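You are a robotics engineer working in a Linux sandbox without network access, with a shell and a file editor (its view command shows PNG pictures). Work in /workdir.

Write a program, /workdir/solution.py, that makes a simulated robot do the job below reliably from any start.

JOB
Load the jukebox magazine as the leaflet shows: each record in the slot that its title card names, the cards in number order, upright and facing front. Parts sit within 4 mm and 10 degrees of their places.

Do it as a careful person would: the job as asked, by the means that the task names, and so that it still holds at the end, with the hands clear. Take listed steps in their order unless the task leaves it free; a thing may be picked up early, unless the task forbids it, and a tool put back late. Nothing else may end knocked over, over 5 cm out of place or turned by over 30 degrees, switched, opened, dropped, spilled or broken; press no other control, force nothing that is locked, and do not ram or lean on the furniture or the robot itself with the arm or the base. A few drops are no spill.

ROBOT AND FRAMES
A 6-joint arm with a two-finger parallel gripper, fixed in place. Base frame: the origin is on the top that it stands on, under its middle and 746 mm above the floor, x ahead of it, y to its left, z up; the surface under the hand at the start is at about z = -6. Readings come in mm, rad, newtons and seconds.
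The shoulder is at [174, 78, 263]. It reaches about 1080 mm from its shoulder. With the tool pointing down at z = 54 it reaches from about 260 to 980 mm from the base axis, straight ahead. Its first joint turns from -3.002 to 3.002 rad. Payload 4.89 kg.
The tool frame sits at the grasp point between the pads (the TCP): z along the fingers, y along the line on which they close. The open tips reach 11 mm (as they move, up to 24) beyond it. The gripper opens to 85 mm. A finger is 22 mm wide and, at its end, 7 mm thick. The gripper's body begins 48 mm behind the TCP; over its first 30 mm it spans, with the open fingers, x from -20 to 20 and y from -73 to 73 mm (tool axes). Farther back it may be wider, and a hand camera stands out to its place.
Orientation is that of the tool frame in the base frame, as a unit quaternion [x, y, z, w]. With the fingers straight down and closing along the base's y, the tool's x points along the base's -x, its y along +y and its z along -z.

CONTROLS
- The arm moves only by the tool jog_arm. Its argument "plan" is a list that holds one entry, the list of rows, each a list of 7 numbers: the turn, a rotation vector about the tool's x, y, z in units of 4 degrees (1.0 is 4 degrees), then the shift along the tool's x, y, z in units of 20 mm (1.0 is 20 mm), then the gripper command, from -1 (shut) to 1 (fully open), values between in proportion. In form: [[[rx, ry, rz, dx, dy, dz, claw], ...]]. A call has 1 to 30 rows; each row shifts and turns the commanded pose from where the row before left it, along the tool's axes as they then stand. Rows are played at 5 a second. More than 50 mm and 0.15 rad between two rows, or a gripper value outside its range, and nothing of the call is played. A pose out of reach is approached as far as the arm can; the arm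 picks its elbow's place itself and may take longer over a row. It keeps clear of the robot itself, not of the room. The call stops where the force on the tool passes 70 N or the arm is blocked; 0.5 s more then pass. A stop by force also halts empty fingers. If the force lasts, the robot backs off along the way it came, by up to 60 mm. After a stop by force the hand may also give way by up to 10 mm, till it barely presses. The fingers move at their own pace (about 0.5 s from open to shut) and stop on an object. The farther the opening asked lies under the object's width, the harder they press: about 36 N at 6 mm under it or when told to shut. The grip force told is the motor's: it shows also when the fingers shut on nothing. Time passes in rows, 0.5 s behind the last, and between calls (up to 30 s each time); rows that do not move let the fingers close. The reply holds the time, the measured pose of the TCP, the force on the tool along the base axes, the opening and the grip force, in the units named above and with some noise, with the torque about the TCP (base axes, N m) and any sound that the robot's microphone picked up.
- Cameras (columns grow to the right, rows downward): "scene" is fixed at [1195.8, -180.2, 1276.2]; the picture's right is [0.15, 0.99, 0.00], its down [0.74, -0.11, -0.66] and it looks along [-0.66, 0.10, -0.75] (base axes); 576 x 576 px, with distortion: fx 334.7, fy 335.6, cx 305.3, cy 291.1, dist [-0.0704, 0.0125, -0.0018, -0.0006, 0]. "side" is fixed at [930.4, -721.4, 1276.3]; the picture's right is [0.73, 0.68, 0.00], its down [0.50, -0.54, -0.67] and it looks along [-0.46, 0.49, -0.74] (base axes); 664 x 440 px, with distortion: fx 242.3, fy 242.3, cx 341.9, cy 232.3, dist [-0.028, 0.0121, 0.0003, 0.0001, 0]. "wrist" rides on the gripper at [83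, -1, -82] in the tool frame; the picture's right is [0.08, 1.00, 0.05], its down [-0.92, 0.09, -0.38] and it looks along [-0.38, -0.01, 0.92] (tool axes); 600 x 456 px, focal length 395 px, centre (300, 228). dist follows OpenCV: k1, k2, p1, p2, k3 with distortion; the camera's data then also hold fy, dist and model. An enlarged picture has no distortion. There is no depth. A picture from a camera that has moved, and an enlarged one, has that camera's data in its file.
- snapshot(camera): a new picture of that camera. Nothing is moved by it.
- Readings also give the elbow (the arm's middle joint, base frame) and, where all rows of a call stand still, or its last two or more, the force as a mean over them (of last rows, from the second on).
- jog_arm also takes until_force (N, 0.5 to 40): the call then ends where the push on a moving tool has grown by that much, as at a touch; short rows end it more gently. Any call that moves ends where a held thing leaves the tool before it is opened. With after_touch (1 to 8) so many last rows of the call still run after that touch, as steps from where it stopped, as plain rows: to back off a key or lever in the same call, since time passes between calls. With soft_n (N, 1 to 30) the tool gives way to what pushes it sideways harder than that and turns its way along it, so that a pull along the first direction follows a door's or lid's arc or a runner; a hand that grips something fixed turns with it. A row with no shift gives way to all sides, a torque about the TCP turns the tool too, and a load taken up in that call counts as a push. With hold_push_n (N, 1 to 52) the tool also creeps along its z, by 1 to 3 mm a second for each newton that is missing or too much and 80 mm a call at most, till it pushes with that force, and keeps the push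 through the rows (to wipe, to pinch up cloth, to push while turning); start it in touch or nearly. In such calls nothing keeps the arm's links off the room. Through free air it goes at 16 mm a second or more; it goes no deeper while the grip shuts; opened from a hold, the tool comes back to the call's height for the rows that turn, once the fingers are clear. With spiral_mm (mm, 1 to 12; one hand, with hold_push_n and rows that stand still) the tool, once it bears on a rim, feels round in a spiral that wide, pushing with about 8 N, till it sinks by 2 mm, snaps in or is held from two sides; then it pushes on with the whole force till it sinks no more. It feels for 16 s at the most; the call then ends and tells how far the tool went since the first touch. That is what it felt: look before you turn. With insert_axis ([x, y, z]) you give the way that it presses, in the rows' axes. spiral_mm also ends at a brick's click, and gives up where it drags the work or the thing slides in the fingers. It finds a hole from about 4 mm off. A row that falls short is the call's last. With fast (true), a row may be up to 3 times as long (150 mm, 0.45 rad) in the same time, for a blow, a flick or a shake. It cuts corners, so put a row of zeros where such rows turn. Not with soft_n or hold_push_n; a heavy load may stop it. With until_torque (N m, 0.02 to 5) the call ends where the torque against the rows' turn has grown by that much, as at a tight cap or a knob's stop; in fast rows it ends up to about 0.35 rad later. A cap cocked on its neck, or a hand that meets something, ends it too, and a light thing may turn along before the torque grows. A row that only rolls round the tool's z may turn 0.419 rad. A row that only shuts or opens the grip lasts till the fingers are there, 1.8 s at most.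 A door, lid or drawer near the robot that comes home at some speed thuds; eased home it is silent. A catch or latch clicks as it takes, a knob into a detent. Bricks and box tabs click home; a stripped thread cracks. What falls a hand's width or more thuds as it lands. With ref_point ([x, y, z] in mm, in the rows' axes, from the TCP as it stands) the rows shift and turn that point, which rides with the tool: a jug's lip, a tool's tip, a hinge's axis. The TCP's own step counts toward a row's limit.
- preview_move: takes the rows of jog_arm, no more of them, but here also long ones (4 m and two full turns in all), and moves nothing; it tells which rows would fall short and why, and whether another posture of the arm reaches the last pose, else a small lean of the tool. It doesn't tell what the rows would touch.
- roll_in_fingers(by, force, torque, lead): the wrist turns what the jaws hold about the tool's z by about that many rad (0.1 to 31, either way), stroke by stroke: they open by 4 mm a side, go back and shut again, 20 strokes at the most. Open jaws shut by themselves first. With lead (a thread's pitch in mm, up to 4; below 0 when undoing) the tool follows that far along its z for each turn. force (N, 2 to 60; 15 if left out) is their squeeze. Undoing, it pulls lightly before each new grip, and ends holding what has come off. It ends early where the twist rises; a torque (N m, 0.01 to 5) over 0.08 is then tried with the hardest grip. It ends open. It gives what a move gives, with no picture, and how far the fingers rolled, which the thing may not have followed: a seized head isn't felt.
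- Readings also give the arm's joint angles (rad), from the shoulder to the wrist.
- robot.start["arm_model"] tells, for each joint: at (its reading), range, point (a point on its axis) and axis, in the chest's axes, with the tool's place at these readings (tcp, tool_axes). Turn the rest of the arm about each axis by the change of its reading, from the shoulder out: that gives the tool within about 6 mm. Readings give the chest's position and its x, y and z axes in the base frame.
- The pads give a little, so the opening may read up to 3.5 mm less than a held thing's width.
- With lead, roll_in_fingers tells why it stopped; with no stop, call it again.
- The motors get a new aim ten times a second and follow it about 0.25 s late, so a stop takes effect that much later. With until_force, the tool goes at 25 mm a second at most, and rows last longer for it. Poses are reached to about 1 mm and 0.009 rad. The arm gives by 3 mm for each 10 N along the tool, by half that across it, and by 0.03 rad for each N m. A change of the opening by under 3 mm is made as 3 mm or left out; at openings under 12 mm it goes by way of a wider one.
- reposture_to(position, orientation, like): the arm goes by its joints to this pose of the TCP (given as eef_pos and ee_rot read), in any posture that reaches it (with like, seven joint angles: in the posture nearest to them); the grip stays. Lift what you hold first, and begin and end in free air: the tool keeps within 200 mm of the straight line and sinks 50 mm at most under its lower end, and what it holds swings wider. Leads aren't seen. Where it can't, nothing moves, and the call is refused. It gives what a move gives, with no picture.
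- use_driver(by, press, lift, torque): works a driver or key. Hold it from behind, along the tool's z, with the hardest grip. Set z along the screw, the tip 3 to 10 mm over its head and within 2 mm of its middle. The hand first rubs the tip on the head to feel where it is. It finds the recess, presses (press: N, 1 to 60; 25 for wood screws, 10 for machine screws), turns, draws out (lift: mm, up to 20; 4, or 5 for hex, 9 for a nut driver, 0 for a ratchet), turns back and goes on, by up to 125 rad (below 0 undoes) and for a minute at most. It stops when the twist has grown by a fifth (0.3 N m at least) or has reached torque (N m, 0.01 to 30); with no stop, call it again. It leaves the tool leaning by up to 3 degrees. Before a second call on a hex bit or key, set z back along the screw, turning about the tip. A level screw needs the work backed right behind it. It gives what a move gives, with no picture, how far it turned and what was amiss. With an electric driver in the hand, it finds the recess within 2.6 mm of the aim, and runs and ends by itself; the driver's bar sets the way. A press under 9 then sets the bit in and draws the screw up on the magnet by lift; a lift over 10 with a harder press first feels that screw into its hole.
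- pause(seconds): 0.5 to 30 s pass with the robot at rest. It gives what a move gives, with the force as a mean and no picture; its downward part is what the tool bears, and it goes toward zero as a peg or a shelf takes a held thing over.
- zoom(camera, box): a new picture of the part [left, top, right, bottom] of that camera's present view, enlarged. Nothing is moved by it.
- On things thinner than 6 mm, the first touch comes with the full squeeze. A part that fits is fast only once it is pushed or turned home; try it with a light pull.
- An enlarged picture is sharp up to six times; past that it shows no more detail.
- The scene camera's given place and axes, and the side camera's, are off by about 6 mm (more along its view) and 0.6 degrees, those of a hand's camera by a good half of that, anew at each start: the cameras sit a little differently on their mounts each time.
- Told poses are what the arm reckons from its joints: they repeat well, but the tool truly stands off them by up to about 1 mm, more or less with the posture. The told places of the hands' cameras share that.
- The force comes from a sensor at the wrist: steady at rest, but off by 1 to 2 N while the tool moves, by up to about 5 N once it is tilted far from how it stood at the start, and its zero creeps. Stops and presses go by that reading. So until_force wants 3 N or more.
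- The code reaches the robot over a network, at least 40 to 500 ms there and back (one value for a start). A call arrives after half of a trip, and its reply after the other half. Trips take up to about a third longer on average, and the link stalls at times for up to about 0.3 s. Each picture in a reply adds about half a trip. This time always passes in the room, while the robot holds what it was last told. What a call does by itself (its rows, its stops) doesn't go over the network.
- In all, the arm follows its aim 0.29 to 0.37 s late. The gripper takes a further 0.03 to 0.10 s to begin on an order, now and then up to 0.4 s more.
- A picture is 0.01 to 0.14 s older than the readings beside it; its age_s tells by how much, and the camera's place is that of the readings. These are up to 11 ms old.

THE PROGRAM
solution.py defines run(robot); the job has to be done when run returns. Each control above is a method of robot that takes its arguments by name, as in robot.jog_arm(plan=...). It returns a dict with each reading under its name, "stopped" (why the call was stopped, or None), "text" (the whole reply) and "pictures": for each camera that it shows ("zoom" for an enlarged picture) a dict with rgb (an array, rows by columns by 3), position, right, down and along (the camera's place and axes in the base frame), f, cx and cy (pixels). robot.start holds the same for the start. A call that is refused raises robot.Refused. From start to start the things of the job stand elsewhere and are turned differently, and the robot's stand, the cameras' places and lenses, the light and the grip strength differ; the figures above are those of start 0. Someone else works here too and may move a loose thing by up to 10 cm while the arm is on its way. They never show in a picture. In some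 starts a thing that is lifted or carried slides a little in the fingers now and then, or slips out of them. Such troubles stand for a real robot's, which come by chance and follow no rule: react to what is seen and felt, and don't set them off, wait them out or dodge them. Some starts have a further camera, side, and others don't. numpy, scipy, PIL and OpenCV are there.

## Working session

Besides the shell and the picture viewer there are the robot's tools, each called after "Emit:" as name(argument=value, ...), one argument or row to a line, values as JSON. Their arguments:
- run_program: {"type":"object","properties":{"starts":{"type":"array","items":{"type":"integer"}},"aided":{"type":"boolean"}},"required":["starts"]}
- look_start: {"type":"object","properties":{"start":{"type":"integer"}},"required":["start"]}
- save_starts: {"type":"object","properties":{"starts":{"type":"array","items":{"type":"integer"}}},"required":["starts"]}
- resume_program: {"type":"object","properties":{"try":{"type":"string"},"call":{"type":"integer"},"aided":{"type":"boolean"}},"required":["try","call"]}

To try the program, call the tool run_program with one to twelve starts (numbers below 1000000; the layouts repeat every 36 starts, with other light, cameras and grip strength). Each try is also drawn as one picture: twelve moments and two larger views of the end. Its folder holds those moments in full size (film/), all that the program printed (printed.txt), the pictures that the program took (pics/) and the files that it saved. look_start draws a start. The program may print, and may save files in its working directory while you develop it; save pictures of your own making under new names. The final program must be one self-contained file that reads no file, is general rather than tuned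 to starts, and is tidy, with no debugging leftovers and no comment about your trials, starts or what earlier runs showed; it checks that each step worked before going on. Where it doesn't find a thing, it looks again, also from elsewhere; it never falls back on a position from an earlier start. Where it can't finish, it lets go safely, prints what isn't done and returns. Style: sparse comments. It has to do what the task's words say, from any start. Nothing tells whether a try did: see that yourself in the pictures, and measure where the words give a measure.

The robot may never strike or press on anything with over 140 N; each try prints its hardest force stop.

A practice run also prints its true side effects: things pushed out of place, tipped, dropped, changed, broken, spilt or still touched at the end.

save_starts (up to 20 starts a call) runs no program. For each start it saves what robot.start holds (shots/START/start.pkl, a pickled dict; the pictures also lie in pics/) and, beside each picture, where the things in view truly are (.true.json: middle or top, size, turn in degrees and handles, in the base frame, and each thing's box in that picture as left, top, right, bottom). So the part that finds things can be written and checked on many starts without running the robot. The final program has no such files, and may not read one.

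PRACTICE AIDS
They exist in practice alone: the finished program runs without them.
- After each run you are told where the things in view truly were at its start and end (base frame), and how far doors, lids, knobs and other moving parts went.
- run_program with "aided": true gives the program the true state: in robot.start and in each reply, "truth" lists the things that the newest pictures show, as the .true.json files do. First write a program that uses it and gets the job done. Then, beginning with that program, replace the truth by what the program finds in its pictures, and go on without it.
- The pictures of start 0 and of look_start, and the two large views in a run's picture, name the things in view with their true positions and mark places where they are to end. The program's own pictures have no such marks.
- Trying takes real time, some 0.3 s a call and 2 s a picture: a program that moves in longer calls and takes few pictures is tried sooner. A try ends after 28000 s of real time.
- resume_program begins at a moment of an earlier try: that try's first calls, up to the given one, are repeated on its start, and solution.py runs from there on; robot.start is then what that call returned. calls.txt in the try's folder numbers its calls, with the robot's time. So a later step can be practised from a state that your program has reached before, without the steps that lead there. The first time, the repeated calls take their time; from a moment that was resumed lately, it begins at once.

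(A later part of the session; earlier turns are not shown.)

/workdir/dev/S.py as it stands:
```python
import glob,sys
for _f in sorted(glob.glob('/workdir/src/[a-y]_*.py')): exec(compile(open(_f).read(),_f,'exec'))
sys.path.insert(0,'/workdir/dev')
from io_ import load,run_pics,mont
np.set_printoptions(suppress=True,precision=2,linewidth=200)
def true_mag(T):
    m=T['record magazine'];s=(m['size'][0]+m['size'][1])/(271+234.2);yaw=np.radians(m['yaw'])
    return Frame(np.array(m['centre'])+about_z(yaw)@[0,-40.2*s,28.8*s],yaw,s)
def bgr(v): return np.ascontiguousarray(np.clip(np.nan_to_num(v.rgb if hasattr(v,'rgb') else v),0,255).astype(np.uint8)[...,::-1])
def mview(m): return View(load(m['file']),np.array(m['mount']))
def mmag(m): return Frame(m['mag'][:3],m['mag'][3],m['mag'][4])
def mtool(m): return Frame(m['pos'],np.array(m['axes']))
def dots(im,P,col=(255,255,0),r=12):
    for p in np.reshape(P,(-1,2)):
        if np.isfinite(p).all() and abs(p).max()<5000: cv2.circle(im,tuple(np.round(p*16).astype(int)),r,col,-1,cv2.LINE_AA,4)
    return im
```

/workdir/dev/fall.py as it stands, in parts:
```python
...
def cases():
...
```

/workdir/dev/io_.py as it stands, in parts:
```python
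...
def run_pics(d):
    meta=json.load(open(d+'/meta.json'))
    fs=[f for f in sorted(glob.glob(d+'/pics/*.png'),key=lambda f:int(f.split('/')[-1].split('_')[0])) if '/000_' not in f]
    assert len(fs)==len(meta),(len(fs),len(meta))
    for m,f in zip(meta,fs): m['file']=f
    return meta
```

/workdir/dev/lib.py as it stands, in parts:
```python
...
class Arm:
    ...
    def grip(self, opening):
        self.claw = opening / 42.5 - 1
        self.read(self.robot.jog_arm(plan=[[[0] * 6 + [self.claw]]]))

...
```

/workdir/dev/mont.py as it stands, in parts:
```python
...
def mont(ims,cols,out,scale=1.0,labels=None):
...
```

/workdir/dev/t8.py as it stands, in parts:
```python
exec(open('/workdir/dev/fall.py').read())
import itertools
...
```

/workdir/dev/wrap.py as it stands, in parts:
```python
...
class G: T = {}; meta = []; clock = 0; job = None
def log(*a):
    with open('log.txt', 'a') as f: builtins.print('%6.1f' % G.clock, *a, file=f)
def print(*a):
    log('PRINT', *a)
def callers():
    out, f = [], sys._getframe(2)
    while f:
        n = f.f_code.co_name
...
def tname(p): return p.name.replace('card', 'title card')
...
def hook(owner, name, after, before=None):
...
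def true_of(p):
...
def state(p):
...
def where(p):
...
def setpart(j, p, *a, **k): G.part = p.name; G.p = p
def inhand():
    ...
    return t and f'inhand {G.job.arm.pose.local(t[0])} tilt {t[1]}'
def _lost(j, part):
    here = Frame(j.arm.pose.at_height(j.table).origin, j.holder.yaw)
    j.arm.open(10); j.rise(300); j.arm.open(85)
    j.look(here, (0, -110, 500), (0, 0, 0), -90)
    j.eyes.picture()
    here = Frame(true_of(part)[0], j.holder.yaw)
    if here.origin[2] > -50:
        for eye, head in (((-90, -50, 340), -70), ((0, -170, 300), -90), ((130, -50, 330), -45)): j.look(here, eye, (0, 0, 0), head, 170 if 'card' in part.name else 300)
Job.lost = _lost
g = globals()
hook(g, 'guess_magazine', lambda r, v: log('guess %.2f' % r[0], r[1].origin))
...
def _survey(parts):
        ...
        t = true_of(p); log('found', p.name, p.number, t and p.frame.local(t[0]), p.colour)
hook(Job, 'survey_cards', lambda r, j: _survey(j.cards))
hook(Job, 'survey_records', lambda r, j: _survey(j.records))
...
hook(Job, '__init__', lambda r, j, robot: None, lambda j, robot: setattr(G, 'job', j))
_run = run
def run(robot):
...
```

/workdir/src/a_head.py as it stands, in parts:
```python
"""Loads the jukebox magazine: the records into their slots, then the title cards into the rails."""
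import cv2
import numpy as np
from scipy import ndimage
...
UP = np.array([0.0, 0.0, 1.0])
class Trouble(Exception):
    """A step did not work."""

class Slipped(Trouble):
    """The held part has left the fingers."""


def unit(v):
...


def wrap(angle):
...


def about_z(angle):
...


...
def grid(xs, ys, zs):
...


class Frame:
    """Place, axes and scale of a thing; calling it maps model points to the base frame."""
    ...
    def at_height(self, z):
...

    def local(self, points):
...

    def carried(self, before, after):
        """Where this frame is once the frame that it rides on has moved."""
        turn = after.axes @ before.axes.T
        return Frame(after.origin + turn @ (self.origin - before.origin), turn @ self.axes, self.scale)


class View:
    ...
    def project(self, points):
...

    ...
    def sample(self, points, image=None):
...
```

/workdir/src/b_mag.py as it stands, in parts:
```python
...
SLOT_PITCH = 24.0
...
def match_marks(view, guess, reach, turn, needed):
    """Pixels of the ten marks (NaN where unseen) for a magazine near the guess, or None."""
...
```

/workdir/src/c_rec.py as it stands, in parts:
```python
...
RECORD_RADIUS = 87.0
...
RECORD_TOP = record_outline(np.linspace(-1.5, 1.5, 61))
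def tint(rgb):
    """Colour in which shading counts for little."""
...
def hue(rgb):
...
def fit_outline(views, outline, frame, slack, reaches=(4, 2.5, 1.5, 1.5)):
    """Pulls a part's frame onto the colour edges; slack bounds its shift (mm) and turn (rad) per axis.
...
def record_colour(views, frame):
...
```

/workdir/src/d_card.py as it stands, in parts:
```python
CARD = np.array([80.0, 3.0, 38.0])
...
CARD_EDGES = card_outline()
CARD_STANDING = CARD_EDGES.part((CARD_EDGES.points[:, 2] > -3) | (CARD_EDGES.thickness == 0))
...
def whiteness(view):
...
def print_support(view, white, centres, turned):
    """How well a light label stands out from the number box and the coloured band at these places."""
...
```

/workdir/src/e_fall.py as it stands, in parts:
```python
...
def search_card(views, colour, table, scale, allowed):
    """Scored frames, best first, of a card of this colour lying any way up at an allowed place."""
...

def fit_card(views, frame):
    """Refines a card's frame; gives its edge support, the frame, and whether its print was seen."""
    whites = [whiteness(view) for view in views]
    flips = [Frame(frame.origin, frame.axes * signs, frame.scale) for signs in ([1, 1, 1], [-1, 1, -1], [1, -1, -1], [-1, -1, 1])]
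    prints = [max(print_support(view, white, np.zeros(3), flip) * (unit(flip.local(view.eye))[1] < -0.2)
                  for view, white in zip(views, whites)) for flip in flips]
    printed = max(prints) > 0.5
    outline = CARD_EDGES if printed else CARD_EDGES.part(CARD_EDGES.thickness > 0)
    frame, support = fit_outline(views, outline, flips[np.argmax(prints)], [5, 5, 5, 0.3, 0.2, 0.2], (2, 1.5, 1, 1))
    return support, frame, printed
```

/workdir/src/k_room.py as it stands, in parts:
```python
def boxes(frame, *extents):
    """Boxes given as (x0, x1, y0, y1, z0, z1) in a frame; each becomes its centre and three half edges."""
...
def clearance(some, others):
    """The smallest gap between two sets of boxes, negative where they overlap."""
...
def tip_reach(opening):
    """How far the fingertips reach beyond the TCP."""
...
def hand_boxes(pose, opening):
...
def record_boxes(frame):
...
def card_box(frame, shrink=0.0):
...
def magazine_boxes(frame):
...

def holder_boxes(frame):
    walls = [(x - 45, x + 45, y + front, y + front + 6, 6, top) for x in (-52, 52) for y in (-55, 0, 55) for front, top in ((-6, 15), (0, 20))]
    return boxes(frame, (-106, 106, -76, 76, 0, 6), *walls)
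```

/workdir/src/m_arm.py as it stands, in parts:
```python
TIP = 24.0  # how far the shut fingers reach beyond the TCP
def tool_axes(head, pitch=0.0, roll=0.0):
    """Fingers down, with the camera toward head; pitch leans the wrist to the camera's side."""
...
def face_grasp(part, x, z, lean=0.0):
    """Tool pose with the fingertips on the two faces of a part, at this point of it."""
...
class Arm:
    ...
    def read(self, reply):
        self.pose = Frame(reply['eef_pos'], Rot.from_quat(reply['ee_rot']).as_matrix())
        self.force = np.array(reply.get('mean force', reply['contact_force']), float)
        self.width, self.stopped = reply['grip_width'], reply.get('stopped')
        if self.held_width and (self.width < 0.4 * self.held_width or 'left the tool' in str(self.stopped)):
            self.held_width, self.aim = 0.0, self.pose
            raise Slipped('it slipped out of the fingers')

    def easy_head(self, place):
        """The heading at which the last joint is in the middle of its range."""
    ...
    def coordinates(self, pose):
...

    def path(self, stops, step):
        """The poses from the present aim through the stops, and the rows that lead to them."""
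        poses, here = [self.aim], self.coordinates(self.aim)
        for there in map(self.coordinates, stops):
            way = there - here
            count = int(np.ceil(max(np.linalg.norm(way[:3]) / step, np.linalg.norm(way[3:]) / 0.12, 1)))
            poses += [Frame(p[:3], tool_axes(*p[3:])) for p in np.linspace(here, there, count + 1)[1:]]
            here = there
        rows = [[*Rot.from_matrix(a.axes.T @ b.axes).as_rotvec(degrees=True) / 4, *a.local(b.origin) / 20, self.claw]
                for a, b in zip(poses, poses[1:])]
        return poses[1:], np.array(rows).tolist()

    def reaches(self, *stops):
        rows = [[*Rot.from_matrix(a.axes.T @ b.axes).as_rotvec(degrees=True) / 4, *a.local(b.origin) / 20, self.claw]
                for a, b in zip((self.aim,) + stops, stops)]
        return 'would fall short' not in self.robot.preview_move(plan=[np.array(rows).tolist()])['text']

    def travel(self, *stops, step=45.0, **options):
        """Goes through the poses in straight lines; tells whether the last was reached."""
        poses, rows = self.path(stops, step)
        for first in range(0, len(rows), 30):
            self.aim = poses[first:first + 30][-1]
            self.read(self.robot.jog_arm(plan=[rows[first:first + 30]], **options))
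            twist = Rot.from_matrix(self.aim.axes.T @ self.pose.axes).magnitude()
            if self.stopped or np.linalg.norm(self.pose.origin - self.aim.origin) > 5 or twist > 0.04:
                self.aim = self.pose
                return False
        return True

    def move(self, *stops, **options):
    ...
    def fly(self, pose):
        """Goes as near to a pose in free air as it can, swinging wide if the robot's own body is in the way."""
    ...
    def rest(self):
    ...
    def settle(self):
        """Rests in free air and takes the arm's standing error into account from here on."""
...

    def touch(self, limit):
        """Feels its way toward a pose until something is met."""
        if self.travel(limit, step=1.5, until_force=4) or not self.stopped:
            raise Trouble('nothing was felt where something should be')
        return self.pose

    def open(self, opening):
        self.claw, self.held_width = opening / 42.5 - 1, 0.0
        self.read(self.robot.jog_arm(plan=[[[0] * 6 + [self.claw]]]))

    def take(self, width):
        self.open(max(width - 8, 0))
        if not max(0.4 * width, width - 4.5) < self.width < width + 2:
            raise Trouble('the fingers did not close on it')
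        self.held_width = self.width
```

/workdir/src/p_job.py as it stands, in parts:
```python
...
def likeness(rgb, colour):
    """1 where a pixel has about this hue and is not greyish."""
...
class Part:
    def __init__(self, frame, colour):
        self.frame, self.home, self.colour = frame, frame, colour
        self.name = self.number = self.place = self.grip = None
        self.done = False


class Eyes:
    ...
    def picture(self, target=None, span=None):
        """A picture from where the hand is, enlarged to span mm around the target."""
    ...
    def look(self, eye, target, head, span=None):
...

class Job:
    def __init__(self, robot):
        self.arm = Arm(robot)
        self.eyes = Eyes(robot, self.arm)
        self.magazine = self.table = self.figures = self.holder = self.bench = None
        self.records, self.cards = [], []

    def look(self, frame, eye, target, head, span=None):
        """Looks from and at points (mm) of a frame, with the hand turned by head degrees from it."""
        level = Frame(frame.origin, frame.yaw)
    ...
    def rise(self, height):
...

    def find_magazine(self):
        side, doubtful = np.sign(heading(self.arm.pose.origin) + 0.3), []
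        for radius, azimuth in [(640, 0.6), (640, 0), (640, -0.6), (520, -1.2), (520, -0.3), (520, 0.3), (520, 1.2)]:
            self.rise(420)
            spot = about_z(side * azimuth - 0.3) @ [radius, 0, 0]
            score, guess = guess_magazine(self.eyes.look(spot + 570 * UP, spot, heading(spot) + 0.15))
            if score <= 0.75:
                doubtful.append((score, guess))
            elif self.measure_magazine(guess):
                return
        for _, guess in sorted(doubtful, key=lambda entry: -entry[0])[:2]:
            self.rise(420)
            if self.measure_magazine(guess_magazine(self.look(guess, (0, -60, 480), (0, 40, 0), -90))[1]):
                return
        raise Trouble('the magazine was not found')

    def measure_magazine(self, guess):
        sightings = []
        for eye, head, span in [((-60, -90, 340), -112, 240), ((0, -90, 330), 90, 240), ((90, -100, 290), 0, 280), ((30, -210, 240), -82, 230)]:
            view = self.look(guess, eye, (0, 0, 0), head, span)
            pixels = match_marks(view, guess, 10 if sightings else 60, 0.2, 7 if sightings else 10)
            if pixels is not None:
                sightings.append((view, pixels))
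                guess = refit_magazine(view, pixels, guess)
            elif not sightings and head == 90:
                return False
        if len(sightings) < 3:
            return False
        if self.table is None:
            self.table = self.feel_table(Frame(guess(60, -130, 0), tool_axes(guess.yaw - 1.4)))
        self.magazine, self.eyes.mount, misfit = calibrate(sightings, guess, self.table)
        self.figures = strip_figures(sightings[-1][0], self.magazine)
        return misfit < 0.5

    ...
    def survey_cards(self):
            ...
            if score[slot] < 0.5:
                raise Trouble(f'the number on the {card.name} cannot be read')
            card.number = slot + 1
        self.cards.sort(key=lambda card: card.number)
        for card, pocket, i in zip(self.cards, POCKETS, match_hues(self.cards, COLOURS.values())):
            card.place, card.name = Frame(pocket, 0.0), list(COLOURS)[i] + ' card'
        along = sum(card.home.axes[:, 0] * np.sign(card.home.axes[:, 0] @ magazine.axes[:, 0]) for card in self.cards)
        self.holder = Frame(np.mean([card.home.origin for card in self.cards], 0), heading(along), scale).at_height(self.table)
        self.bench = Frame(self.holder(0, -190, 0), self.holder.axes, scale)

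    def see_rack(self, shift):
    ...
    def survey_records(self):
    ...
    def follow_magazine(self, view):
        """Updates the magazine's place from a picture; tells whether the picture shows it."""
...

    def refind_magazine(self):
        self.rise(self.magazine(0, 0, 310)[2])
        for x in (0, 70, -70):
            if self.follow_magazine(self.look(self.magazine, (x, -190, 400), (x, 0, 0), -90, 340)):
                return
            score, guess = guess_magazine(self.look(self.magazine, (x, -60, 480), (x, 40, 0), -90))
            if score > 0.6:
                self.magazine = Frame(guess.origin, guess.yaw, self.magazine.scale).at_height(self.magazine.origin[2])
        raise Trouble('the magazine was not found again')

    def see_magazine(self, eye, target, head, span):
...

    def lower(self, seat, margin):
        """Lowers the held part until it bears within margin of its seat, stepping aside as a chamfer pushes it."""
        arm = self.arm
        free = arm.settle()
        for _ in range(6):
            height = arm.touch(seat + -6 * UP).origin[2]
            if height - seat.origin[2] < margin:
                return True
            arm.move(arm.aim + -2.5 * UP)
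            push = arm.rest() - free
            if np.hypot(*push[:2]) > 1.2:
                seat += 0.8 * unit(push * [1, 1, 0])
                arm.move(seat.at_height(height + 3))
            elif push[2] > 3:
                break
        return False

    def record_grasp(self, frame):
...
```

View /workdir/dev/m1.png

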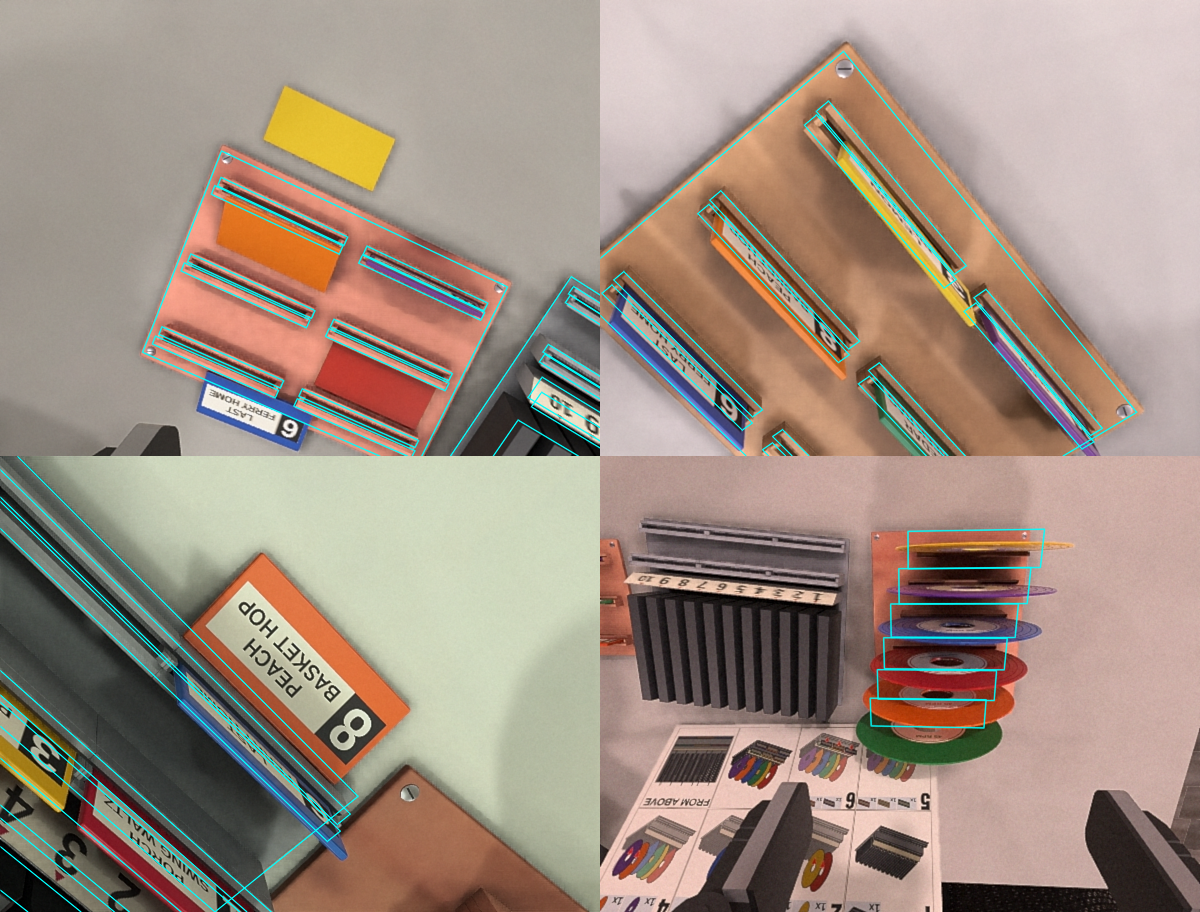

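```bash
cd /workdir && python3 - <<'E'
exec(open('/workdir/dev/fall.py').read())
def plan(v,F,xr,yr,z,res,step):
    xs=np.arange(*xr,res);ys=np.arange(yr[1],yr[0],-res)
    im=bgr(v.sample(F(grid(xs,ys,z))).swapaxes(0,1))
    for x in range(xr[0],xr[1],step):
        u=int((x-xr[0])/res);cv2.putText(im,str(x),(u,len(ys)-3),0,.33,(0,0,255))
        for y in range(yr[0],yr[1],step): cv2.circle(im,(u,int((yr[1]-y)/res)),1,(255,0,0),-1)
    for y in range(yr[0]+step,yr[1],step): cv2.putText(im,str(y),(0,int((yr[1]-y)/res)),0,.33,(0,0,255))
    return im
ims=[]
for d,k in ((4,0),(2,5)):
    m=[m for m in run_pics('runs/015_start%d'%d) if m['tag']=='_lost'][k];v=mview(m)
    F=Frame(np.mean([p[3] for n,p in m['parts'].items() if 'record' in n],0),m['holder'][3],m['mag'][4]).at_height(m['table'])
    print([F.local(np.array(p[3])).round().tolist() for n,p in m['parts'].items() if 'record' in n],F.local(v.eye))
    ims.append(plan(v,F,(-140,140),(-140,140),6,0.6,20))
C={c['id']:c for c in cases()}
c=C['b18blue'];ims.append(plan(mview(c['ms'][2]),c['H'],(-10,130),(-30,110),6,0.3,10))
mont(ims,3,'/workdir/dev/m1.png',1,['']*4)
E
```

```text
[[5.0, 21.0, 100.0], [-25.0, -101.0, 100.0], [25.0, 100.0, 100.0], [-4.0, -21.0, 101.0], [14.0, 61.0, 99.0], [-14.0, -61.0, 100.0]] [ 35.77 -87.39 496.82]
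[[5.0, 20.0, 100.0], [-25.0, -100.0, 101.0], [24.0, 101.0, 100.0], [-5.0, -20.0, 101.0], [15.0, 60.0, 101.0], [-15.0, -60.0, 101.0]] [ 248.09 -264.82  466.76]
```

View /workdir/dev/m1.png

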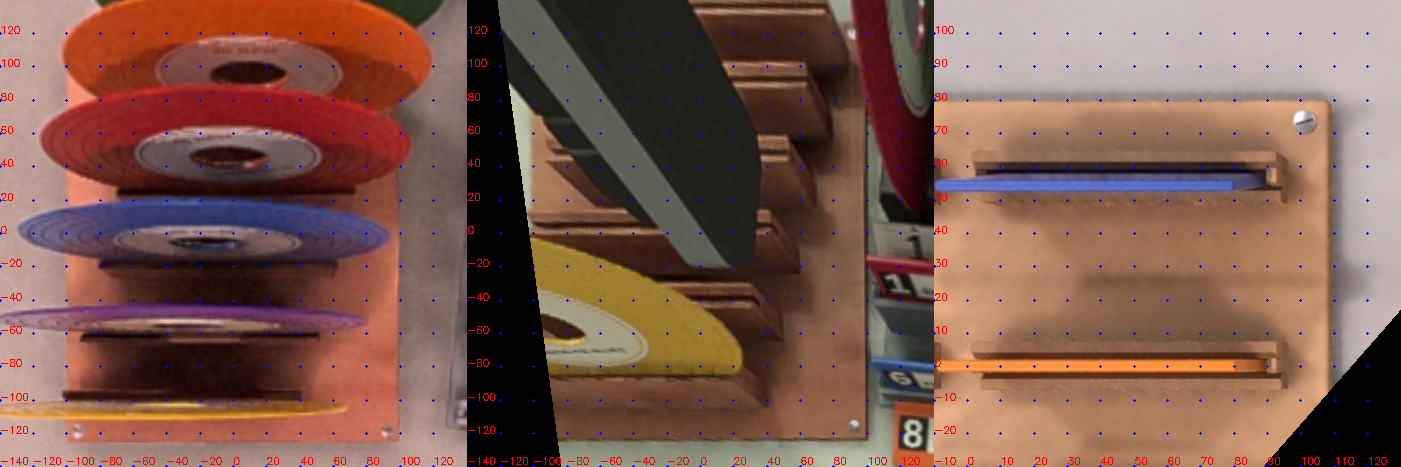

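```bash
cd /workdir && python3 - <<'E'
p='/workdir/src/k_room.py'; s=open(p).read()
s=s.replace("(x - 45, x + 45, y + front, y + front + 6, 6, top) for x in (-52, 52) for y in (-55, 0, 55) for front, top in ((-6, 15), (0, 20))","(x - 45, x + 45, y + front, y + front + 6.5, 6, top) for x, y in HOLDER_SLOTS for front, top in ((-6.5, 15), (0, 20))").replace("(-106, 106, -76, 76, 0, 6), *walls","(-108, 108, -79, 79, 0, 6), *walls")
s+='''

def rack_boxes(frame):
    return boxes(frame, (-100, 100, -124, 124, 0, 6), *[(y / 4 - 66, y / 4 + 66, y - 7, y + 7, 6, 45) for y in range(-100, 101, 40)])
'''
s=s.replace('''def holder_boxes(frame):''','''# The holder's frame lies on the table amid its slots, which are listed from the front.
HOLDER_SLOTS = [(x, y) for y in (-55, 0, 55) for x in (52, -52)]


def holder_boxes(frame):''')
open(p,'w').write(s)

p='/workdir/src/e_fall.py'; s=open(p).read()
a=s.index("def fit_card")
s=s[:a]+'''def flipped(frame):
    """The four frames that give a card the same outline."""
    return [Frame(frame.origin, frame.axes * signs, frame.scale) for signs in ([1, 1, 1], [-1, 1, -1], [1, -1, -1], [-1, -1, 1])]


def fit_card(views, frame):
    """Refines a card's frame; gives its edge support, the frame, and whether its print was seen."""
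    flips, whites = flipped(frame), [whiteness(view) for view in views]
    facing = np.array([[-unit(flip.local(view.eye))[1] for view in views] for flip in flips])
    prints = np.array([[print_support(view, white, np.zeros(3), flip) for view, white in zip(views, whites)] for flip in flips])
    prints = (prints * (facing > 0.2)).max(1)
    printed = prints.max() > 0.5
    outline = CARD_EDGES if printed else CARD_EDGES.part(CARD_EDGES.thickness > 0)
    frame = flips[prints.argmax() if printed else facing.sum(1).argmin()]
    frame, support = fit_outline(views, outline, frame, [5, 5, 5, 0.3, 0.2, 0.2], (2, 1.5, 1, 1))
    return support, frame, printed
'''
open(p,'w').write(s)

p='/workdir/src/a_head.py'; s=open(p).read()
s=s.replace('''    def carried(self''','''    def turned(self, *rotation):
        return Frame(self.origin, self.axes @ Rot.from_rotvec(rotation).as_matrix(), self.scale)

    def carried(self''').replace("import cv2\n","from collections import namedtuple\n\nimport cv2\n")
open(p,'w').write(s)

p='/workdir/src/m_arm.py'; s=open(p).read()
s=s.replace("def path(self, stops, step):","def path(self, stops, step, turn=0.12):").replace("way[3:]) / 0.12","way[3:]) / turn")
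a=s.index("    def reaches"); b=s.index("    def travel")
s=s[:a]+'''    def reaches(self, *stops):
        return 'would fall short' not in self.robot.preview_move(plan=[self.path(stops, 300, 0.8)[1]])['text']

'''+s[b:]
s=s.replace('''    def take(self, width):
        self.open(max(width - 8, 0))
        if not max(0.4 * width, width - 4.5) < self.width < width + 2:
''','''    def take(self, width):
        opening = max(width - 5, 0)
        self.open(opening)
        if not opening + 1 < self.width < width + 3:
''')
open(p,'w').write(s)

s=open('/workdir/src/p_job.py').read()
a=s.index("    def lower(self")
site=s[:a].replace("class Job:\n",'class Site:\n    """Finds the things on the table and keeps track of where they are."""\n\n')
site=site.replace('''        self.done = False
''','''        self.done, self.known, self.printed = False, True, True
''')
site=site.replace('''            pixels = match_marks(view, guess, 10 if sightings else 60, 0.2, 7 if sightings else 10)
''','''            pixels = match_marks(view, guess, 60, 0.2, 10)
            if pixels is None and sightings:
                pixels = match_marks(view, guess, 10, 0.2, 7)
''')
site+='''    def obstacles(self, but):
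        rack = Frame(np.mean([record.home.origin for record in self.records], 0), self.holder.axes, self.holder.scale)
        table, leaflet = (-900, 900, -900, 900, -900, 0), (-260, 260, 200, 450, -60, 250)
        return np.vstack([boxes(self.holder, table), boxes(self.magazine, leaflet), magazine_boxes(self.magazine),
                          holder_boxes(self.holder), rack_boxes(rack.at_height(self.table))]
                         + [record_boxes(record.frame) for record in self.records if record is not but]
                         + [card_box(card.frame) for card in self.cards if card is not but])

    def record_in(self, view, record, number):
        """The record's frame if the picture shows it down in this slot, else None."""
        seat = self.seat(record) + (number - record.number) * SLOT_PITCH * self.magazine.scale * self.magazine.axes[:, 0]
        frame, support = fit_outline([view], RECORD_TOP, seat, [5, 5, 0.05, 0.005, 1e-4, 0.005], (6, 4, 2.5, 1.5))
        seen = hue(record_colour([view], frame))
        nearest = min(self.records, key=lambda other: abs(wrap(hue(other.colour) - seen)))
        if support > 0.5 and nearest is record and (abs(seat.local(frame.origin)) < [4, 7, 4]).all():
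            return frame
        return None

    def check_record(self, record):
        x = record.place.origin[0]
        self.clear_view()
        frame = self.record_in(self.see_magazine((x / 2 + 130, -130, 320), (x / 2, 40, 50), -50, 300), record, record.number)
        record.frame, record.done = frame or record.frame, frame is not None

    def locate_record(self, record):
        self.clear_view()
        for shift in (0, -70, 40):
            for found in self.see_rack(shift):
                if min(self.records, key=lambda other: abs(wrap(hue(other.colour) - hue(found.colour)))) is record:
                    record.frame = found.frame
                    return
            view = self.see_magazine((130 + shift, -130, 340), (0, 40, 50), -50, 340)
            for number in range(1, 11):
                frame = self.record_in(view, record, number)
                if frame:
                    record.frame, record.done = frame, number == record.number
                    return
        raise Lost('it is in neither the rack nor the magazine')

    def card_seated(self, card):
        seat = self.seat(card)
        turn = Rot.from_matrix(seat.axes.T @ card.frame.axes).as_rotvec()
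        return card.printed and np.linalg.norm(card.frame.origin - seat.origin) < 3.5 and np.linalg.norm(turn + [0.03, 0, 0]) < 0.13

    def check_card(self, card):
        x = card.place.origin[0]
        self.clear_view()
        view = self.see_magazine((x / 2 + 110, -190, 240), (x / 2, -25, -10), -55, 200)
        slack = [3, 3, 0.3, 0.2, 0.02, 0.02]
        card.frame, support = fit_outline([view], CARD_STANDING, self.seat(card).turned(-0.07, 0, 0), slack, (2.5, 2, 1.5, 1))
        card.printed = print_support(view, whiteness(view), np.zeros(3), card.frame) > 0.3
        card.done = support > 0.7 and self.card_seated(card)

    def card_candidates(self, card, views, middle, reach):
        others = np.array([other.frame.origin for other in self.cards if other is not card])

        def allowed(points):
            x, y, _ = self.magazine.local(points).T
            behind = (y > 10) & (abs(x) < 130) | (y > 200) & (abs(x) < 180)
            apart = np.linalg.norm(points[:, None] - others, axis=2).min(1) > 8
            return apart & ~behind & (np.linalg.norm(points - middle, axis=1) < reach)

        found = search_card(views, card.colour, self.table, self.holder.scale, allowed)
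        return [(score, frame) for score, frame in found if score > 0.5 and allowed(frame.origin[None])[0]]

    def inspect_card(self, card, spot):
        """The best fit of the card near a spot, as confidence, frame and whether its print was seen."""
        views = [self.look(Frame(spot, self.holder.yaw), eye, (0, 0, 0), head, 190)
                 for eye, head in [((-120, -10, 340), -90), ((20, -210, 280), -85), ((140, 0, 330), -20)]]
        found = self.card_candidates(card, views, spot, 90)
        fits = [fit_card(views, frame) for score, frame in found[:6] if score > found[0][0] - 0.08]
        return max([(support + 0.2 * printed, frame, printed) for support, frame, printed in fits],
                   key=lambda fit: fit[0], default=(0, None, False))

    def locate_card(self, card):
        self.clear_view()
        tried, fits = [], [(0, None, False)]
        for area in [card.frame.origin, self.holder(30, -90, 0), self.magazine(-40, -130, 0), self.holder(170, 0, 0), self.magazine(-280, -160, 0)]:
            view = self.look(Frame(area, self.holder.yaw).at_height(self.table), (0, -150, 480), (0, 0, 0), -90)
            found = self.card_candidates(card, [view], area, 500)
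            for _, frame in found:
                if max(fit[0] for fit in fits) < 0.85 and all(np.linalg.norm(frame.origin - spot) > 55 for spot in tried):
                    tried.append(frame.origin)
                    fits.append(self.inspect_card(card, frame.at_height(self.table + 20).origin))
            confidence, frame, printed = max(fits, key=lambda fit: fit[0])
            if confidence >= 0.85:
                break
        if confidence < 0.55:
            raise Lost('it was not found again')
        card.frame, card.printed = frame, printed
        self.see_magazine((110, -190, 300), (0, -25, -10), -55, 260)
        card.done = self.card_seated(card)
'''
site=site.replace('''    def find_magazine(self):''','''    def clear_view(self):
        """Takes the empty hand up and its fingers out of the picture."""
        self.rise(self.magazine(0, 0, 200)[2])
        self.arm.open(85)

    def find_magazine(self):''')
open('/workdir/src/p_site.py','w').write(site)
import os; os.rename('/workdir/src/p_job.py','/workdir/dev/old_p_job.py')
p='/workdir/src/a_head.py'; s=open(p).read()
s=s.replace('''class Slipped(Trouble):
    """The held part has left the fingers."""''','''class Lost(Trouble):
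    """A part is nowhere to be seen."""''')
open(p,'w').write(s)
p='/workdir/src/m_arm.py'; s=open(p).read()
open(p,'w').write(s.replace("raise Slipped","raise Trouble"))
E
cat > src/q_job.py <<'E'


class RecordLoader:
    def __init__(self, site):
        self.site, self.arm, self.eyes = site, site.arm, site.eyes
        self.parts, self.locate, self.check = site.records, site.locate_record, site.check_record

    @staticmethod
    def grasp(frame):
        lean, radius = 0.35, RECORD_RADIUS - 32 / frame.scale
        return face_grasp(frame, radius * np.sin(lean), radius * np.cos(lean), lean)

    def fetch(self, record):
        arm, grasp = self.arm, self.grasp(record.frame)
        arm.open(24 if abs(self.site.magazine.local(grasp.origin)[0]) > 130 else 12)
        arm.fly(grasp + -90 * grasp.axes[:, 2])
        rim = self.eyes.picture().sample(record.frame(RECORD_TOP.points[28:50, None] + grid(0, np.arange(-3, 3.1, 0.5), 0)))
        if likeness(rim, record.colour).max(1).mean() < 0.4:
            raise Trouble('it is no longer where it was')
        arm.move(grasp + -42 * grasp.axes[:, 2])
        arm.move(grasp, step=5, until_force=8)
        arm.take(2.0)

    def lift(self, record, *onward):
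        """Lifts the record over the others, and carries it on at that height."""
        arm, seat = self.arm, self.site.seat(record)
        height = self.grasp(seat).origin[2] + 2 * RECORD_RADIUS * seat.scale + 45
        start = [arm.aim + rise * UP for rise in (10, 25, 45, 70) if arm.aim.origin[2] + rise < height]
        arm.move(*start, *(pose.at_height(height) for pose in (arm.aim, *onward)), step=40)

    def put(self, frame):
        arm, seat = self.arm, self.grasp(frame)
        arm.move(seat.at_height(arm.aim.origin[2]), seat + 100 * UP, step=30)
        arm.travel(seat + 25 * UP, step=4, until_force=5)
        if not arm.lower(seat, 42):
            raise Trouble('it does not go into the slot')
        arm.open(9)
        arm.move(arm.aim + -45 * seat.axes[:, 2], step=15)

    def insert(self, record):
        site, magazine = self.site, self.site.magazine
        self.lift(record, Frame(magazine(record.place.origin[0] / 2, -30, 0), tool_axes(magazine.yaw - np.pi / 2, 0.05)))
        if not site.follow_magazine(self.eyes.picture(magazine.origin, 260)):
            site.refind_magazine(200)
        self.put(site.seat(record))

    def put_away(self, record):
        self.lift(record)
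        self.put(record.home)


# A way to take a card: the tool's pose, the way it comes in, the opening before and after, and
# for a grasp by the faces its grip (place along the card, lean, depth).
Grasp = namedtuple('Grasp', 'pose way opening width grip')
DEPTH = 16


def grip_pose(frame, grip):
    x, lean, depth = grip
    return face_grasp(frame, x, CARD[2] / 2 - depth / frame.scale, lean)


def by_faces(frame, grips, openings=(20, 10)):
    poses = [(grip_pose(frame, grip), grip) for grip in grips]
    return [Grasp(pose, pose.axes[:, 2], opening, CARD[1], grip) for opening in openings for pose, grip in poses]


def by_edges(frame, x, lean, spare, ease=0.0):
    """Fingertips beside the long edges of a card whose y points down; ease lets the hand stay more upright than the card."""
    slope = np.clip(np.arcsin(frame.axes[2, 2]), -ease, ease)
    level, width = frame.turned(np.pi / 2 - slope, 0, 0), frame.scale * (CARD[2] * np.cos(slope) + CARD[1] * abs(slope))
    axes = level.axes @ tool_axes(0, lean)
    corner = level(x, 0, CARD[1] / 2 - CARD[2] / 2 * abs(np.sin(slope)))
    pose = Frame(corner - axes @ [11 * np.sign(lean), 0, tip_reach(width + spare)], axes)
    return Grasp(pose, -level.axes[:, 2], width + spare, width, None)


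class CardLoader:
    def __init__(self, site):
        self.site, self.arm, self.eyes = site, site.arm, site.eyes
        self.parts, self.locate, self.check = site.cards, site.locate_card, site.check_card
        self.bench = Frame(site.holder(0, -190, CARD[2] / 2), site.holder.axes, site.holder.scale)

    def grips(self, card):
        """Grips with which the hand, which is wider than the rails, comes down between two records."""
        seat, records = self.site.seat(card), np.vstack([record_boxes(self.site.seat(record)) for record in self.site.records])
        grips = [(x, lean, DEPTH) for lean in sorted(np.arange(-8, 5) * 0.05, key=abs) for x in (CARD[0] / 6, -CARD[0] / 6)]
        room = {grip: min(6, clearance(hand_boxes(grip_pose(seat, grip), 10), records)) for grip in grips}
        return [grip for grip in sorted(grips, key=room.get, reverse=True) if room[grip] > max(room.values()) - 2]

    def room(self, grasp, obstacles):
        if grasp.pose.axes[2, 2] > -0.55 or abs(wrap(grasp.pose.yaw - self.arm.easy_head(grasp.pose(0, 0, -242)))) > 2.8:
            return -99
        return clearance(np.vstack([hand_boxes(grasp.pose + -back * grasp.way, grasp.opening) for back in (0, 15, 45)]), obstacles)

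    def choose(self, card, grasps):
        """The first of the grasps with ample room, else the one with the most; None if none will do."""
        obstacles = self.site.obstacles(card)
        rooms = [min(3, round(self.room(grasp, obstacles))) for grasp in grasps]
        for i in sorted(range(len(grasps)), key=lambda i: -rooms[i])[:40]:
            pose, way = grasps[i][:2]
            if rooms[i] >= 1 and self.arm.reaches(pose + -45 * way, pose + 5 * way):
                return grasps[i]
        return None

    def glide(self, card, goal):
        """Goes over to a pose no higher than the hand, and the card if it is held, must."""
        arm, obstacles = self.arm, self.site.obstacles(card)

        def free(pose):
            held = [card_box(card.frame.carried(arm.pose, pose))] if arm.held_width else []
            return clearance(np.vstack([hand_boxes(pose, arm.width), *held]), obstacles) > 12

        for height in max(arm.aim.origin[2], goal.origin[2]) + np.arange(0, 300, 15):
            stops = arm.aim.at_height(height), goal.at_height(height)
            if free(stops[0]) and all(map(free, [pose for pose in arm.path(stops, 20)[0] if pose.origin[2] > height - 1])):
                break
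        start = arm.pose
        arm.move(*stops, goal, step=20 if arm.held_width else 35)
        if arm.held_width:
            card.frame = card.frame.carried(start, arm.pose)

    def grab(self, card, grasps):
        """Takes the card in one of these ways; tells whether any had room."""
        arm, grasp = self.arm, self.choose(card, grasps)
        if grasp is None:
            return False
        arm.open(grasp.opening)
        self.glide(card, grasp.pose + -45 * grasp.way)
        rim = card.frame(grid(np.arange(-38, 39, 4), np.arange(-3, 3.1, 0.5), [18, -18]))
        if likeness(self.eyes.picture().sample(rim), card.colour).max((1, 2)).mean() < 0.2:
            raise Trouble('it is no longer where it was')
        arm.move(grasp.pose + -(grasp.grip[2] + 4 if grasp.grip else 6) * grasp.way, step=5, until_force=8)
        arm.travel(grasp.pose + (0 if grasp.grip else 6) * grasp.way, step=4 if grasp.grip else 1.5, until_force=5)
        if (arm.pose.origin - grasp.pose.origin) @ grasp.way < (-3 if grasp.grip else 0):
            raise Trouble('a finger came down on something')
        arm.take(grasp.width)
        card.grip = grasp.grip
        card.frame += grasp.pose.axes[:, 1] * grasp.pose.local(arm.pose.origin)[1]
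        return True

    def fetch(self, card):
        """Takes the card upright, or brings a fallen card one step nearer to that."""
        frame, grips = card.frame, self.grips(card)
        self.arm.fly(Frame(frame.at_height(self.site.magazine(0, 0, 200)[2]).origin, tool_axes(self.bench.yaw, -0.2)))
        others = [(x, lean, depth) for depth in (DEPTH, 10, 6) for lean in (0, -0.35, 0.35, -0.7, -1.05) for x in (-CARD[0] / 6, CARD[0] / 6, -CARD[0] / 3)]
        lying = [flip for flip in flipped(frame) if flip.axes[2, 1] <= 0]
        ends = lying[:1] if frame.axes[2, 1] < 0 else lying
        if card.printed and (self.grab(card, by_faces(frame, grips, (20,))) or self.grab(card, by_faces(frame, others))):
            if card.grip not in grips or frame.axes[2, 2] < 0.97:
                self.regrip(card)
        elif abs(frame.axes[2, 1]) > 0.99 and self.grab(card, [by_edges(end, -26, -0.87, 12) for end in ends]):
            (self.stand if card.printed else self.lay)(card)
        elif self.grab(card, [by_edges(flip, x, lean, spare, ease) for ease in (0, 0.35) for spare in (12, 6) for lean in (0, -0.45)
                              for x in (0, 16, -16, 32, -32) for flip in lying] + sum((by_faces(flip, others) for flip in flipped(frame)), [])):
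            self.lay(card)
        else:
            self.drag(card)

    def set_down(self, card, frames):
        """Brings the held card just over the first of these places that has room; gives the tool's pose there."""
        opening = self.arm.width + 12
        put = self.choose(card, [Grasp(self.arm.pose.carried(card.frame, frame) + 5 * UP, -UP, opening, 0, None) for frame in frames])
        if put is None:
            raise Trouble('there is no room to set it down')
        self.glide(card, put.pose + 25 * UP)
        self.arm.settle()
        return put.pose + -5 * UP

    def let_go(self):
        self.arm.open(self.arm.width + 12)
        self.arm.travel(self.arm.aim + -35 * self.arm.aim.axes[:, 2], step=7)

    def lay(self, card):
        """Lays the held card on the bare table, or lets it tip over there, face up if the hand allows."""
        frames = [self.bench.turned(0, 0, yaw).turned(*tilt * np.array(axis)).turned(side * np.pi / 2, 0, 0)
                  for side in (-1, 1) for yaw in (0, np.pi) for tilt in (0, 0.5, 1.0, 1.36)
                  for axis in ([1, 0, 0], [-1, 0, 0], [0, 1, 0], [0, -1, 0])]
        put = self.set_down(card, [frame.at_height(self.site.table + frame.scale * abs(frame.axes[2]) @ CARD / 2) for frame in frames])
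        self.arm.travel(put + 2 * UP, step=3, until_force=5)
        self.let_go()

    def stand(self, card):
        """Stands a card that is held by its edges on end in a free slot of the holder, so that its faces can be taken."""
        holder, others = self.site.holder, np.array([other.frame.origin for other in self.parts if other is not card])
        slots = [holder(x, y, 7.7 + CARD[0] / 2) for x, y in HOLDER_SLOTS]
        put = self.set_down(card, [Frame(slot, holder.axes, holder.scale).turned(0, np.pi / 2, 0) for slot in slots
                                   if np.linalg.norm(others - slot, axis=1).min() > 40])
        # The end passes over the slot's low front wall and slides down its high back wall.
        self.arm.move(*(put + holder.axes @ [0, y, z] * holder.scale for y, z in [(-4, 16), (-4, 10), (3, 10), (3, 5), (1, 1.5)]), step=2, until_force=8)
        self.let_go()

    def drag(self, card):
        """Slides the card under a fingertip to the nearest place where the fingers fit beside it."""
        arm, frame, obstacles, plans = self.arm, card.frame, self.site.obstacles(card), []
        flip = next(flip for flip in flipped(frame) if flip.axes[2, 1] <= 0)
        wedged = min(0, clearance(card_box(frame, 2), obstacles)) - 1
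        yaws = [thing.yaw + quarter * np.pi / 2 for thing in (self.site.holder, self.site.magazine) for quarter in range(4)]
        for yaw in yaws:
            for head in (yaw, yaw + np.pi / 2, yaw - np.pi / 2):
                press = Frame(frame.origin + (TIP + 3 + 8 * np.hypot(*flip.axes[:2, 1])) * UP, tool_axes(head))
                for length in range(0, 260, 10):
                    shift = about_z(yaw) @ [length, 0, 0]
                    if self.room(Grasp(press + shift, -UP, 0, 0, None), obstacles) < 1 or clearance(card_box(frame + shift, 2), obstacles) < wedged:
                        break
                    room = max(self.room(by_edges(flip + shift + 3 * UP, x, 0, 24, 0.35), obstacles) for x in (-16, 16))
                    plans.append((min(room, 3) - length / 200 if room > 0 else length / 200 - 9, length, press, shift))
                    if room >= 3 and length >= 30:
                        break
        _, _, press, shift = max((plan for plan in plans if plan[1] >= 30), key=lambda plan: plan[0], default=[None] * 4)
        if press is None:
            raise Trouble('the fingers cannot get at it')
        arm.open(0)
        self.glide(card, press + 45 * UP)
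        arm.travel(press + 8 * UP, step=4, until_force=5)
        down = arm.touch(press + -20 * UP)
        arm.travel(down + shift, step=max(4, np.linalg.norm(shift) / 29), until_force=25, hold_push_n=6)
        card.frame += shift

    def end_offset(self, view, card, frame):
        """How far the card's end on the camera's side is from that of this frame, along and across the card."""
        corner = min(grid(CARD[0] / 2, 0, [-CARD[2] / 2, CARD[2] / 2]), key=lambda corner: view.project(frame(corner))[1])
        xs, ys = np.arange(-14, 14, 0.2), np.arange(-6, 6.1, 0.2)
        colours, own = tint(np.nan_to_num(view.sample(frame(corner + grid(xs, ys, 0))))), tint(card.colour)
        colours = colours @ unit(own - own.mean())
        colours = np.maximum(colours - np.percentile(colours, 30, axis=1, keepdims=True), 0)
        amount = ndimage.gaussian_filter1d(colours.sum(1), 1.5)
        end = np.cumsum(amount - (0.7 * amount.min() + 0.3 * amount.max())).argmax()
        profile = colours[max(end - 20, 0):end + 1].sum(0) ** 2 + 1e-9
        return np.array([xs[end], profile @ ys / profile.sum(), 0])

    def regrip(self, card):
        """Stands the card on the table, which levels it, and shifts the loosened fingers to the right grip."""
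        arm, stand = self.arm, grip_pose(self.bench, card.grip)
        self.glide(card, stand + 28 * UP)
        arm.touch(stand + -8 * UP, 12)
        arm.open(8)
        arm.travel(stand, step=3, until_force=8)
        along = self.end_offset(self.eyes.picture(), card, self.bench)[0]
        card.grip, card.frame = self.grips(card)[0], self.bench + along * self.bench.axes[:, 0]
        arm.move(grip_pose(card.frame, card.grip), step=4, until_force=8)
        arm.take(CARD[1])

    def insert(self, card):
        site, arm, magazine = self.site, self.arm, self.site.magazine
        height = grip_pose(self.bench.at_height(site.holder(0, 0, 85)[2]), card.grip).origin[2]
        axes = tool_axes(magazine.yaw, card.grip[1])
        out = Frame(magazine(magazine.local(arm.aim.origin)[0], -125, 0), axes)
        station = Frame(magazine(10, -125, 0), tool_axes(magazine.yaw, 0, 0.27))
        arm.move(arm.aim + 8 * UP, arm.aim + 20 * UP, *(pose.at_height(height) for pose in (arm.aim, out, station)), step=35)
        if not site.follow_magazine(self.eyes.picture()):
            site.refind_magazine()
            station = Frame(site.magazine(0, -125, 310), axes)
            arm.move(station, station.at_height(height))
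        hover = grip_pose(site.seat(card), card.grip).at_height(height)
        before = hover + -50 * site.magazine.axes[:, 1]
        arm.move(before, hover, step=25)
        view = self.eyes.picture()
        site.follow_magazine(view)
        seat = grip_pose(site.seat(card), card.grip)
        offset = self.end_offset(view, card, site.seat(card).carried(seat, arm.pose))
        if abs(offset[0]) < 4:
            seat += site.magazine.axes @ (offset * [-0.6, -1, 0])
            arm.travel(seat + 15 * UP, step=4, until_force=5)
            if arm.lower(seat, 3.5):
                # On its way out the front finger tips the card against the pocket's back wall.
                arm.open(9)
                arm.move(*(arm.aim + site.magazine.axes @ [0, y, z] for y, z in [(1, 8), (5.5, 10), (5.5, 24)]), step=5)
                return
        arm.move(hover, before, step=20)
        card.frame = site.seat(card).carried(seat, arm.pose)
        self.regrip(card)
        raise Trouble('it had shifted in the fingers')

    put_away = lay


def load(loader, part):
    """Works on a part until it is seen in its place."""
    arm = loader.arm
    for _ in range(14):
        try:
            if not arm.held_width:
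                if not part.known:
                    loader.locate(part)
                part.known = False
                if not part.done:
                    loader.fetch(part)
            if arm.held_width > 10:
                loader.put_away(part)
            elif arm.held_width:
                loader.insert(part)
                loader.check(part)
        except Lost as trouble:
            print(f'{part.name}: {trouble}')
            return
        except Trouble as trouble:
            print(f'{part.name}: {trouble}')
            if not arm.held_width:
                part.frame = Frame(arm.pose.origin, part.frame.axes, part.frame.scale).at_height(part.home.origin[2])
                arm.withdraw()
        if part.done:
            return
    if arm.held_width:
        loader.put_away(part)


def run(robot):
    site = Site(robot)
    site.find_magazine()
    site.survey_cards()
    site.survey_records()
    for loader in RecordLoader(site), CardLoader(site):
        for part in loader.parts:
            load(loader, part)
E
python3 - <<'E'
p='/workdir/src/m_arm.py'; s=open(p).read()
s=s.replace('''    def touch(self, limit):
        """Feels its way toward a pose until something is met."""
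        if self.travel(limit, step=1.5, until_force=4) or not self.stopped:''','''    def touch(self, limit, force=4):
        """Feels its way toward a pose until something is met."""
        if self.travel(limit, step=1.5, until_force=force) or not self.stopped:''')
s=s.replace('''    def open(self, opening):''','''    def lower(self, seat, margin):
        """Lowers the held part until it bears within margin of its seat, stepping aside as a chamfer pushes it."""
        free = self.settle()
        for _ in range(6):
            height = self.touch(seat + -6 * UP).origin[2]
            if height - seat.origin[2] < margin:
                return True
            self.move(self.aim + -2.5 * UP)
            push = self.rest() - free
            if np.hypot(*push[:2]) > 1.2:
                seat += 0.8 * unit(push * [1, 1, 0])
                self.move(seat.at_height(height + 3))
            elif push[2] > 3:
                break
        return False

    def open(self, opening):''')
s+='''
    def withdraw(self):
        """Loosens the fingers and draws them back."""
        self.open(min(self.width + 7, 85))
        self.travel(self.aim + -30 * self.aim.axes[:, 2], step=6, until_force=20)
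'''
open(p,'w').write(s)
p='/workdir/src/p_site.py'; s=open(p).read()
s=s.replace("        self.bench = Frame(self.holder(0, -190, 0), self.holder.axes, scale)\n","").replace(" = self.bench = None"," = None")
s=s.replace('''    def refind_magazine(self):
        self.rise(self.magazine(0, 0, 310)[2])''','''    def refind_magazine(self, higher=0):
        self.rise(self.magazine(0, 0, 310)[2])''').replace("(x, -190, 400), (x, 0, 0)","(x, -190, 400 + higher / 2), (x, 0, 0)").replace("refind_magazine(self, higher=0)","refind_magazine(self, height=400)").replace("400 + higher / 2","height").replace("(x, -60, 480), (x, 40, 0)","(x, -60, 500), (x, 40, 0)")
open(p,'w').write(s)
p='/workdir/src/q_job.py'; s=open(p).read(); open(p,'w').write(s.replace("refind_magazine(200)","refind_magazine(490)"))

p='/workdir/dev/wrap.py'; s=open(p).read()
a=s.index("def _lost"); b=s.index("g = globals()")
s=s[:a]+s[b:]
a=s.index("hook(Job, 'survey_cards'"); b=s.index("_run = run")
s=s[:a]+'''hook(Site, 'survey_cards', lambda r, j: _survey(j.cards))
hook(Site, 'survey_records', lambda r, j: _survey(j.records))
hook(g, 'load', lambda *a: None, lambda j, p: (setpart(j, p), log('LOAD', p.name)))
def _check(r, j, p, *a):
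    s = j.seat(p); log('CHECK', p.name, p.done, 'sup %.2f' % G.support, (p.frame.origin - s.origin) @ j.magazine.axes, Rot.from_matrix(s.axes.T @ p.frame.axes).as_rotvec(degrees=True), state(p))
for _n in ('check_record', 'check_card'): hook(Site, _n, _check)
def _located(r, j, p):
    t = true_of(p); log('LOCATED', p.name, 'printed' * int(p.printed), 'done' * int(p.done), 'H', j.holder.local(p.frame.origin), 'up', (p.frame.axes[2] * 10), 'err', t and p.frame.origin - t[0], where(p))
for _n in ('locate_record', 'locate_card'): hook(Site, _n, _located)
hook(Site, 'inspect_card', lambda r, j, c, spot: log('  inspect', j.holder.local(spot)[:2], '%.2f' % r[0]))
def _held(r, j, v, c, f):
    t = true_of(c); log('  held', r[:2], 'true', t and f.local(t[0]), t and t[1]); G.meta[-1]['held'] = [f.origin.tolist(), f.axes.tolist()]
hook(CardLoader, 'end_offset', _held)
hook(CardLoader, 'choose', lambda r, j, c, gs: log('  chose', r and ([i for i, x in enumerate(gs) if x is r][0], len(gs)), r and np.degrees(j.arm.coordinates(r.pose)[3:] - [j.bench.yaw, 0, 0]), r and '%.0f' % r.opening, r and r.grip and np.array(r.grip)))
for _n in ('lay', 'stand', 'drag', 'regrip'): hook(CardLoader, _n, lambda *a: None, lambda *a, n=_n: log(' ', n.upper()))
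hook(CardLoader, 'set_down', lambda r, j, c, f: (j.eyes.picture(), log('  over', true_of(c) and (c.frame.local(true_of(c)[0]), G.T[tname(c)]['foot_top_z']))))
hook(Site, 'follow_magazine', lambda r, *a: r or log('  NOT FOLLOWED', callers()))
def _lower(j, seat, *a): G.seat = seat
hook(Arm, 'lower', lambda r, a, seat, *k: log('  lowered', r, (a.pose.origin - seat.origin) @ G.job.magazine.axes, inhand()), _lower)
hook(Arm, 'rest', lambda r, a: callers().endswith('lower') and log('  press', (a.pose.origin - G.seat.origin) @ G.job.magazine.axes, (r - G.free) @ G.job.magazine.axes))
hook(Arm, 'settle', lambda r, a: setattr(G, 'free', r))
hook(Arm, 'take', lambda r, a, w: log('  took', a.width, '%.1f' % w, a.force, inhand()))
hook(Site, '__init__', lambda r, j, robot: None, lambda j, robot: setattr(G, 'job', j))
'''+s[b:]
open(p,'w').write(s)
E
cat > dev/expD.py <<'E'

def _run(robot):
    j = Site(robot); a = j.arm
    j.find_magazine(); j.survey_cards(); j.survey_records()
    M = j.magazine; s = M.scale; H = j.holder; L = CardLoader(j)
    for r in j.records: r.frame = j.seat(r)
    rng = np.random.default_rng(int(M.origin[0] * 10))
    for k, card in enumerate(j.cards[:NCARDS]):
        setpart(j, card)
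        try:
            L.fetch(card); g = a.aim; a.move(g + 24 * UP, step=8); u = rng.random()
            if u < 0.45: p = g + H.axes @ [rng.uniform(-15, 15), rng.uniform(-70, -4), 55]
            elif u < 0.8: p = Frame(M(rng.uniform(-80, 80), rng.uniform(-90, -26), 50), tool_axes(M.yaw, -0.16))
            else: p = Frame(M(rng.uniform(0, 200), -125, 50), tool_axes(M.yaw, 0, 0.27))
            a.move(g.at_height(p.origin[2]), p, step=30)
            a.open(12); log('DROPPED', card.name)
        except Trouble as e: log('TROUBLE', e)
        card.known = False; card.frame = Frame(a.pose.origin, card.frame.axes, s).at_height(20)
        load(L, card)
NCARDS = 3
E
dev/build.sh dev/wrap.py dev/expD.py
```

```text
1394 solution.py
```

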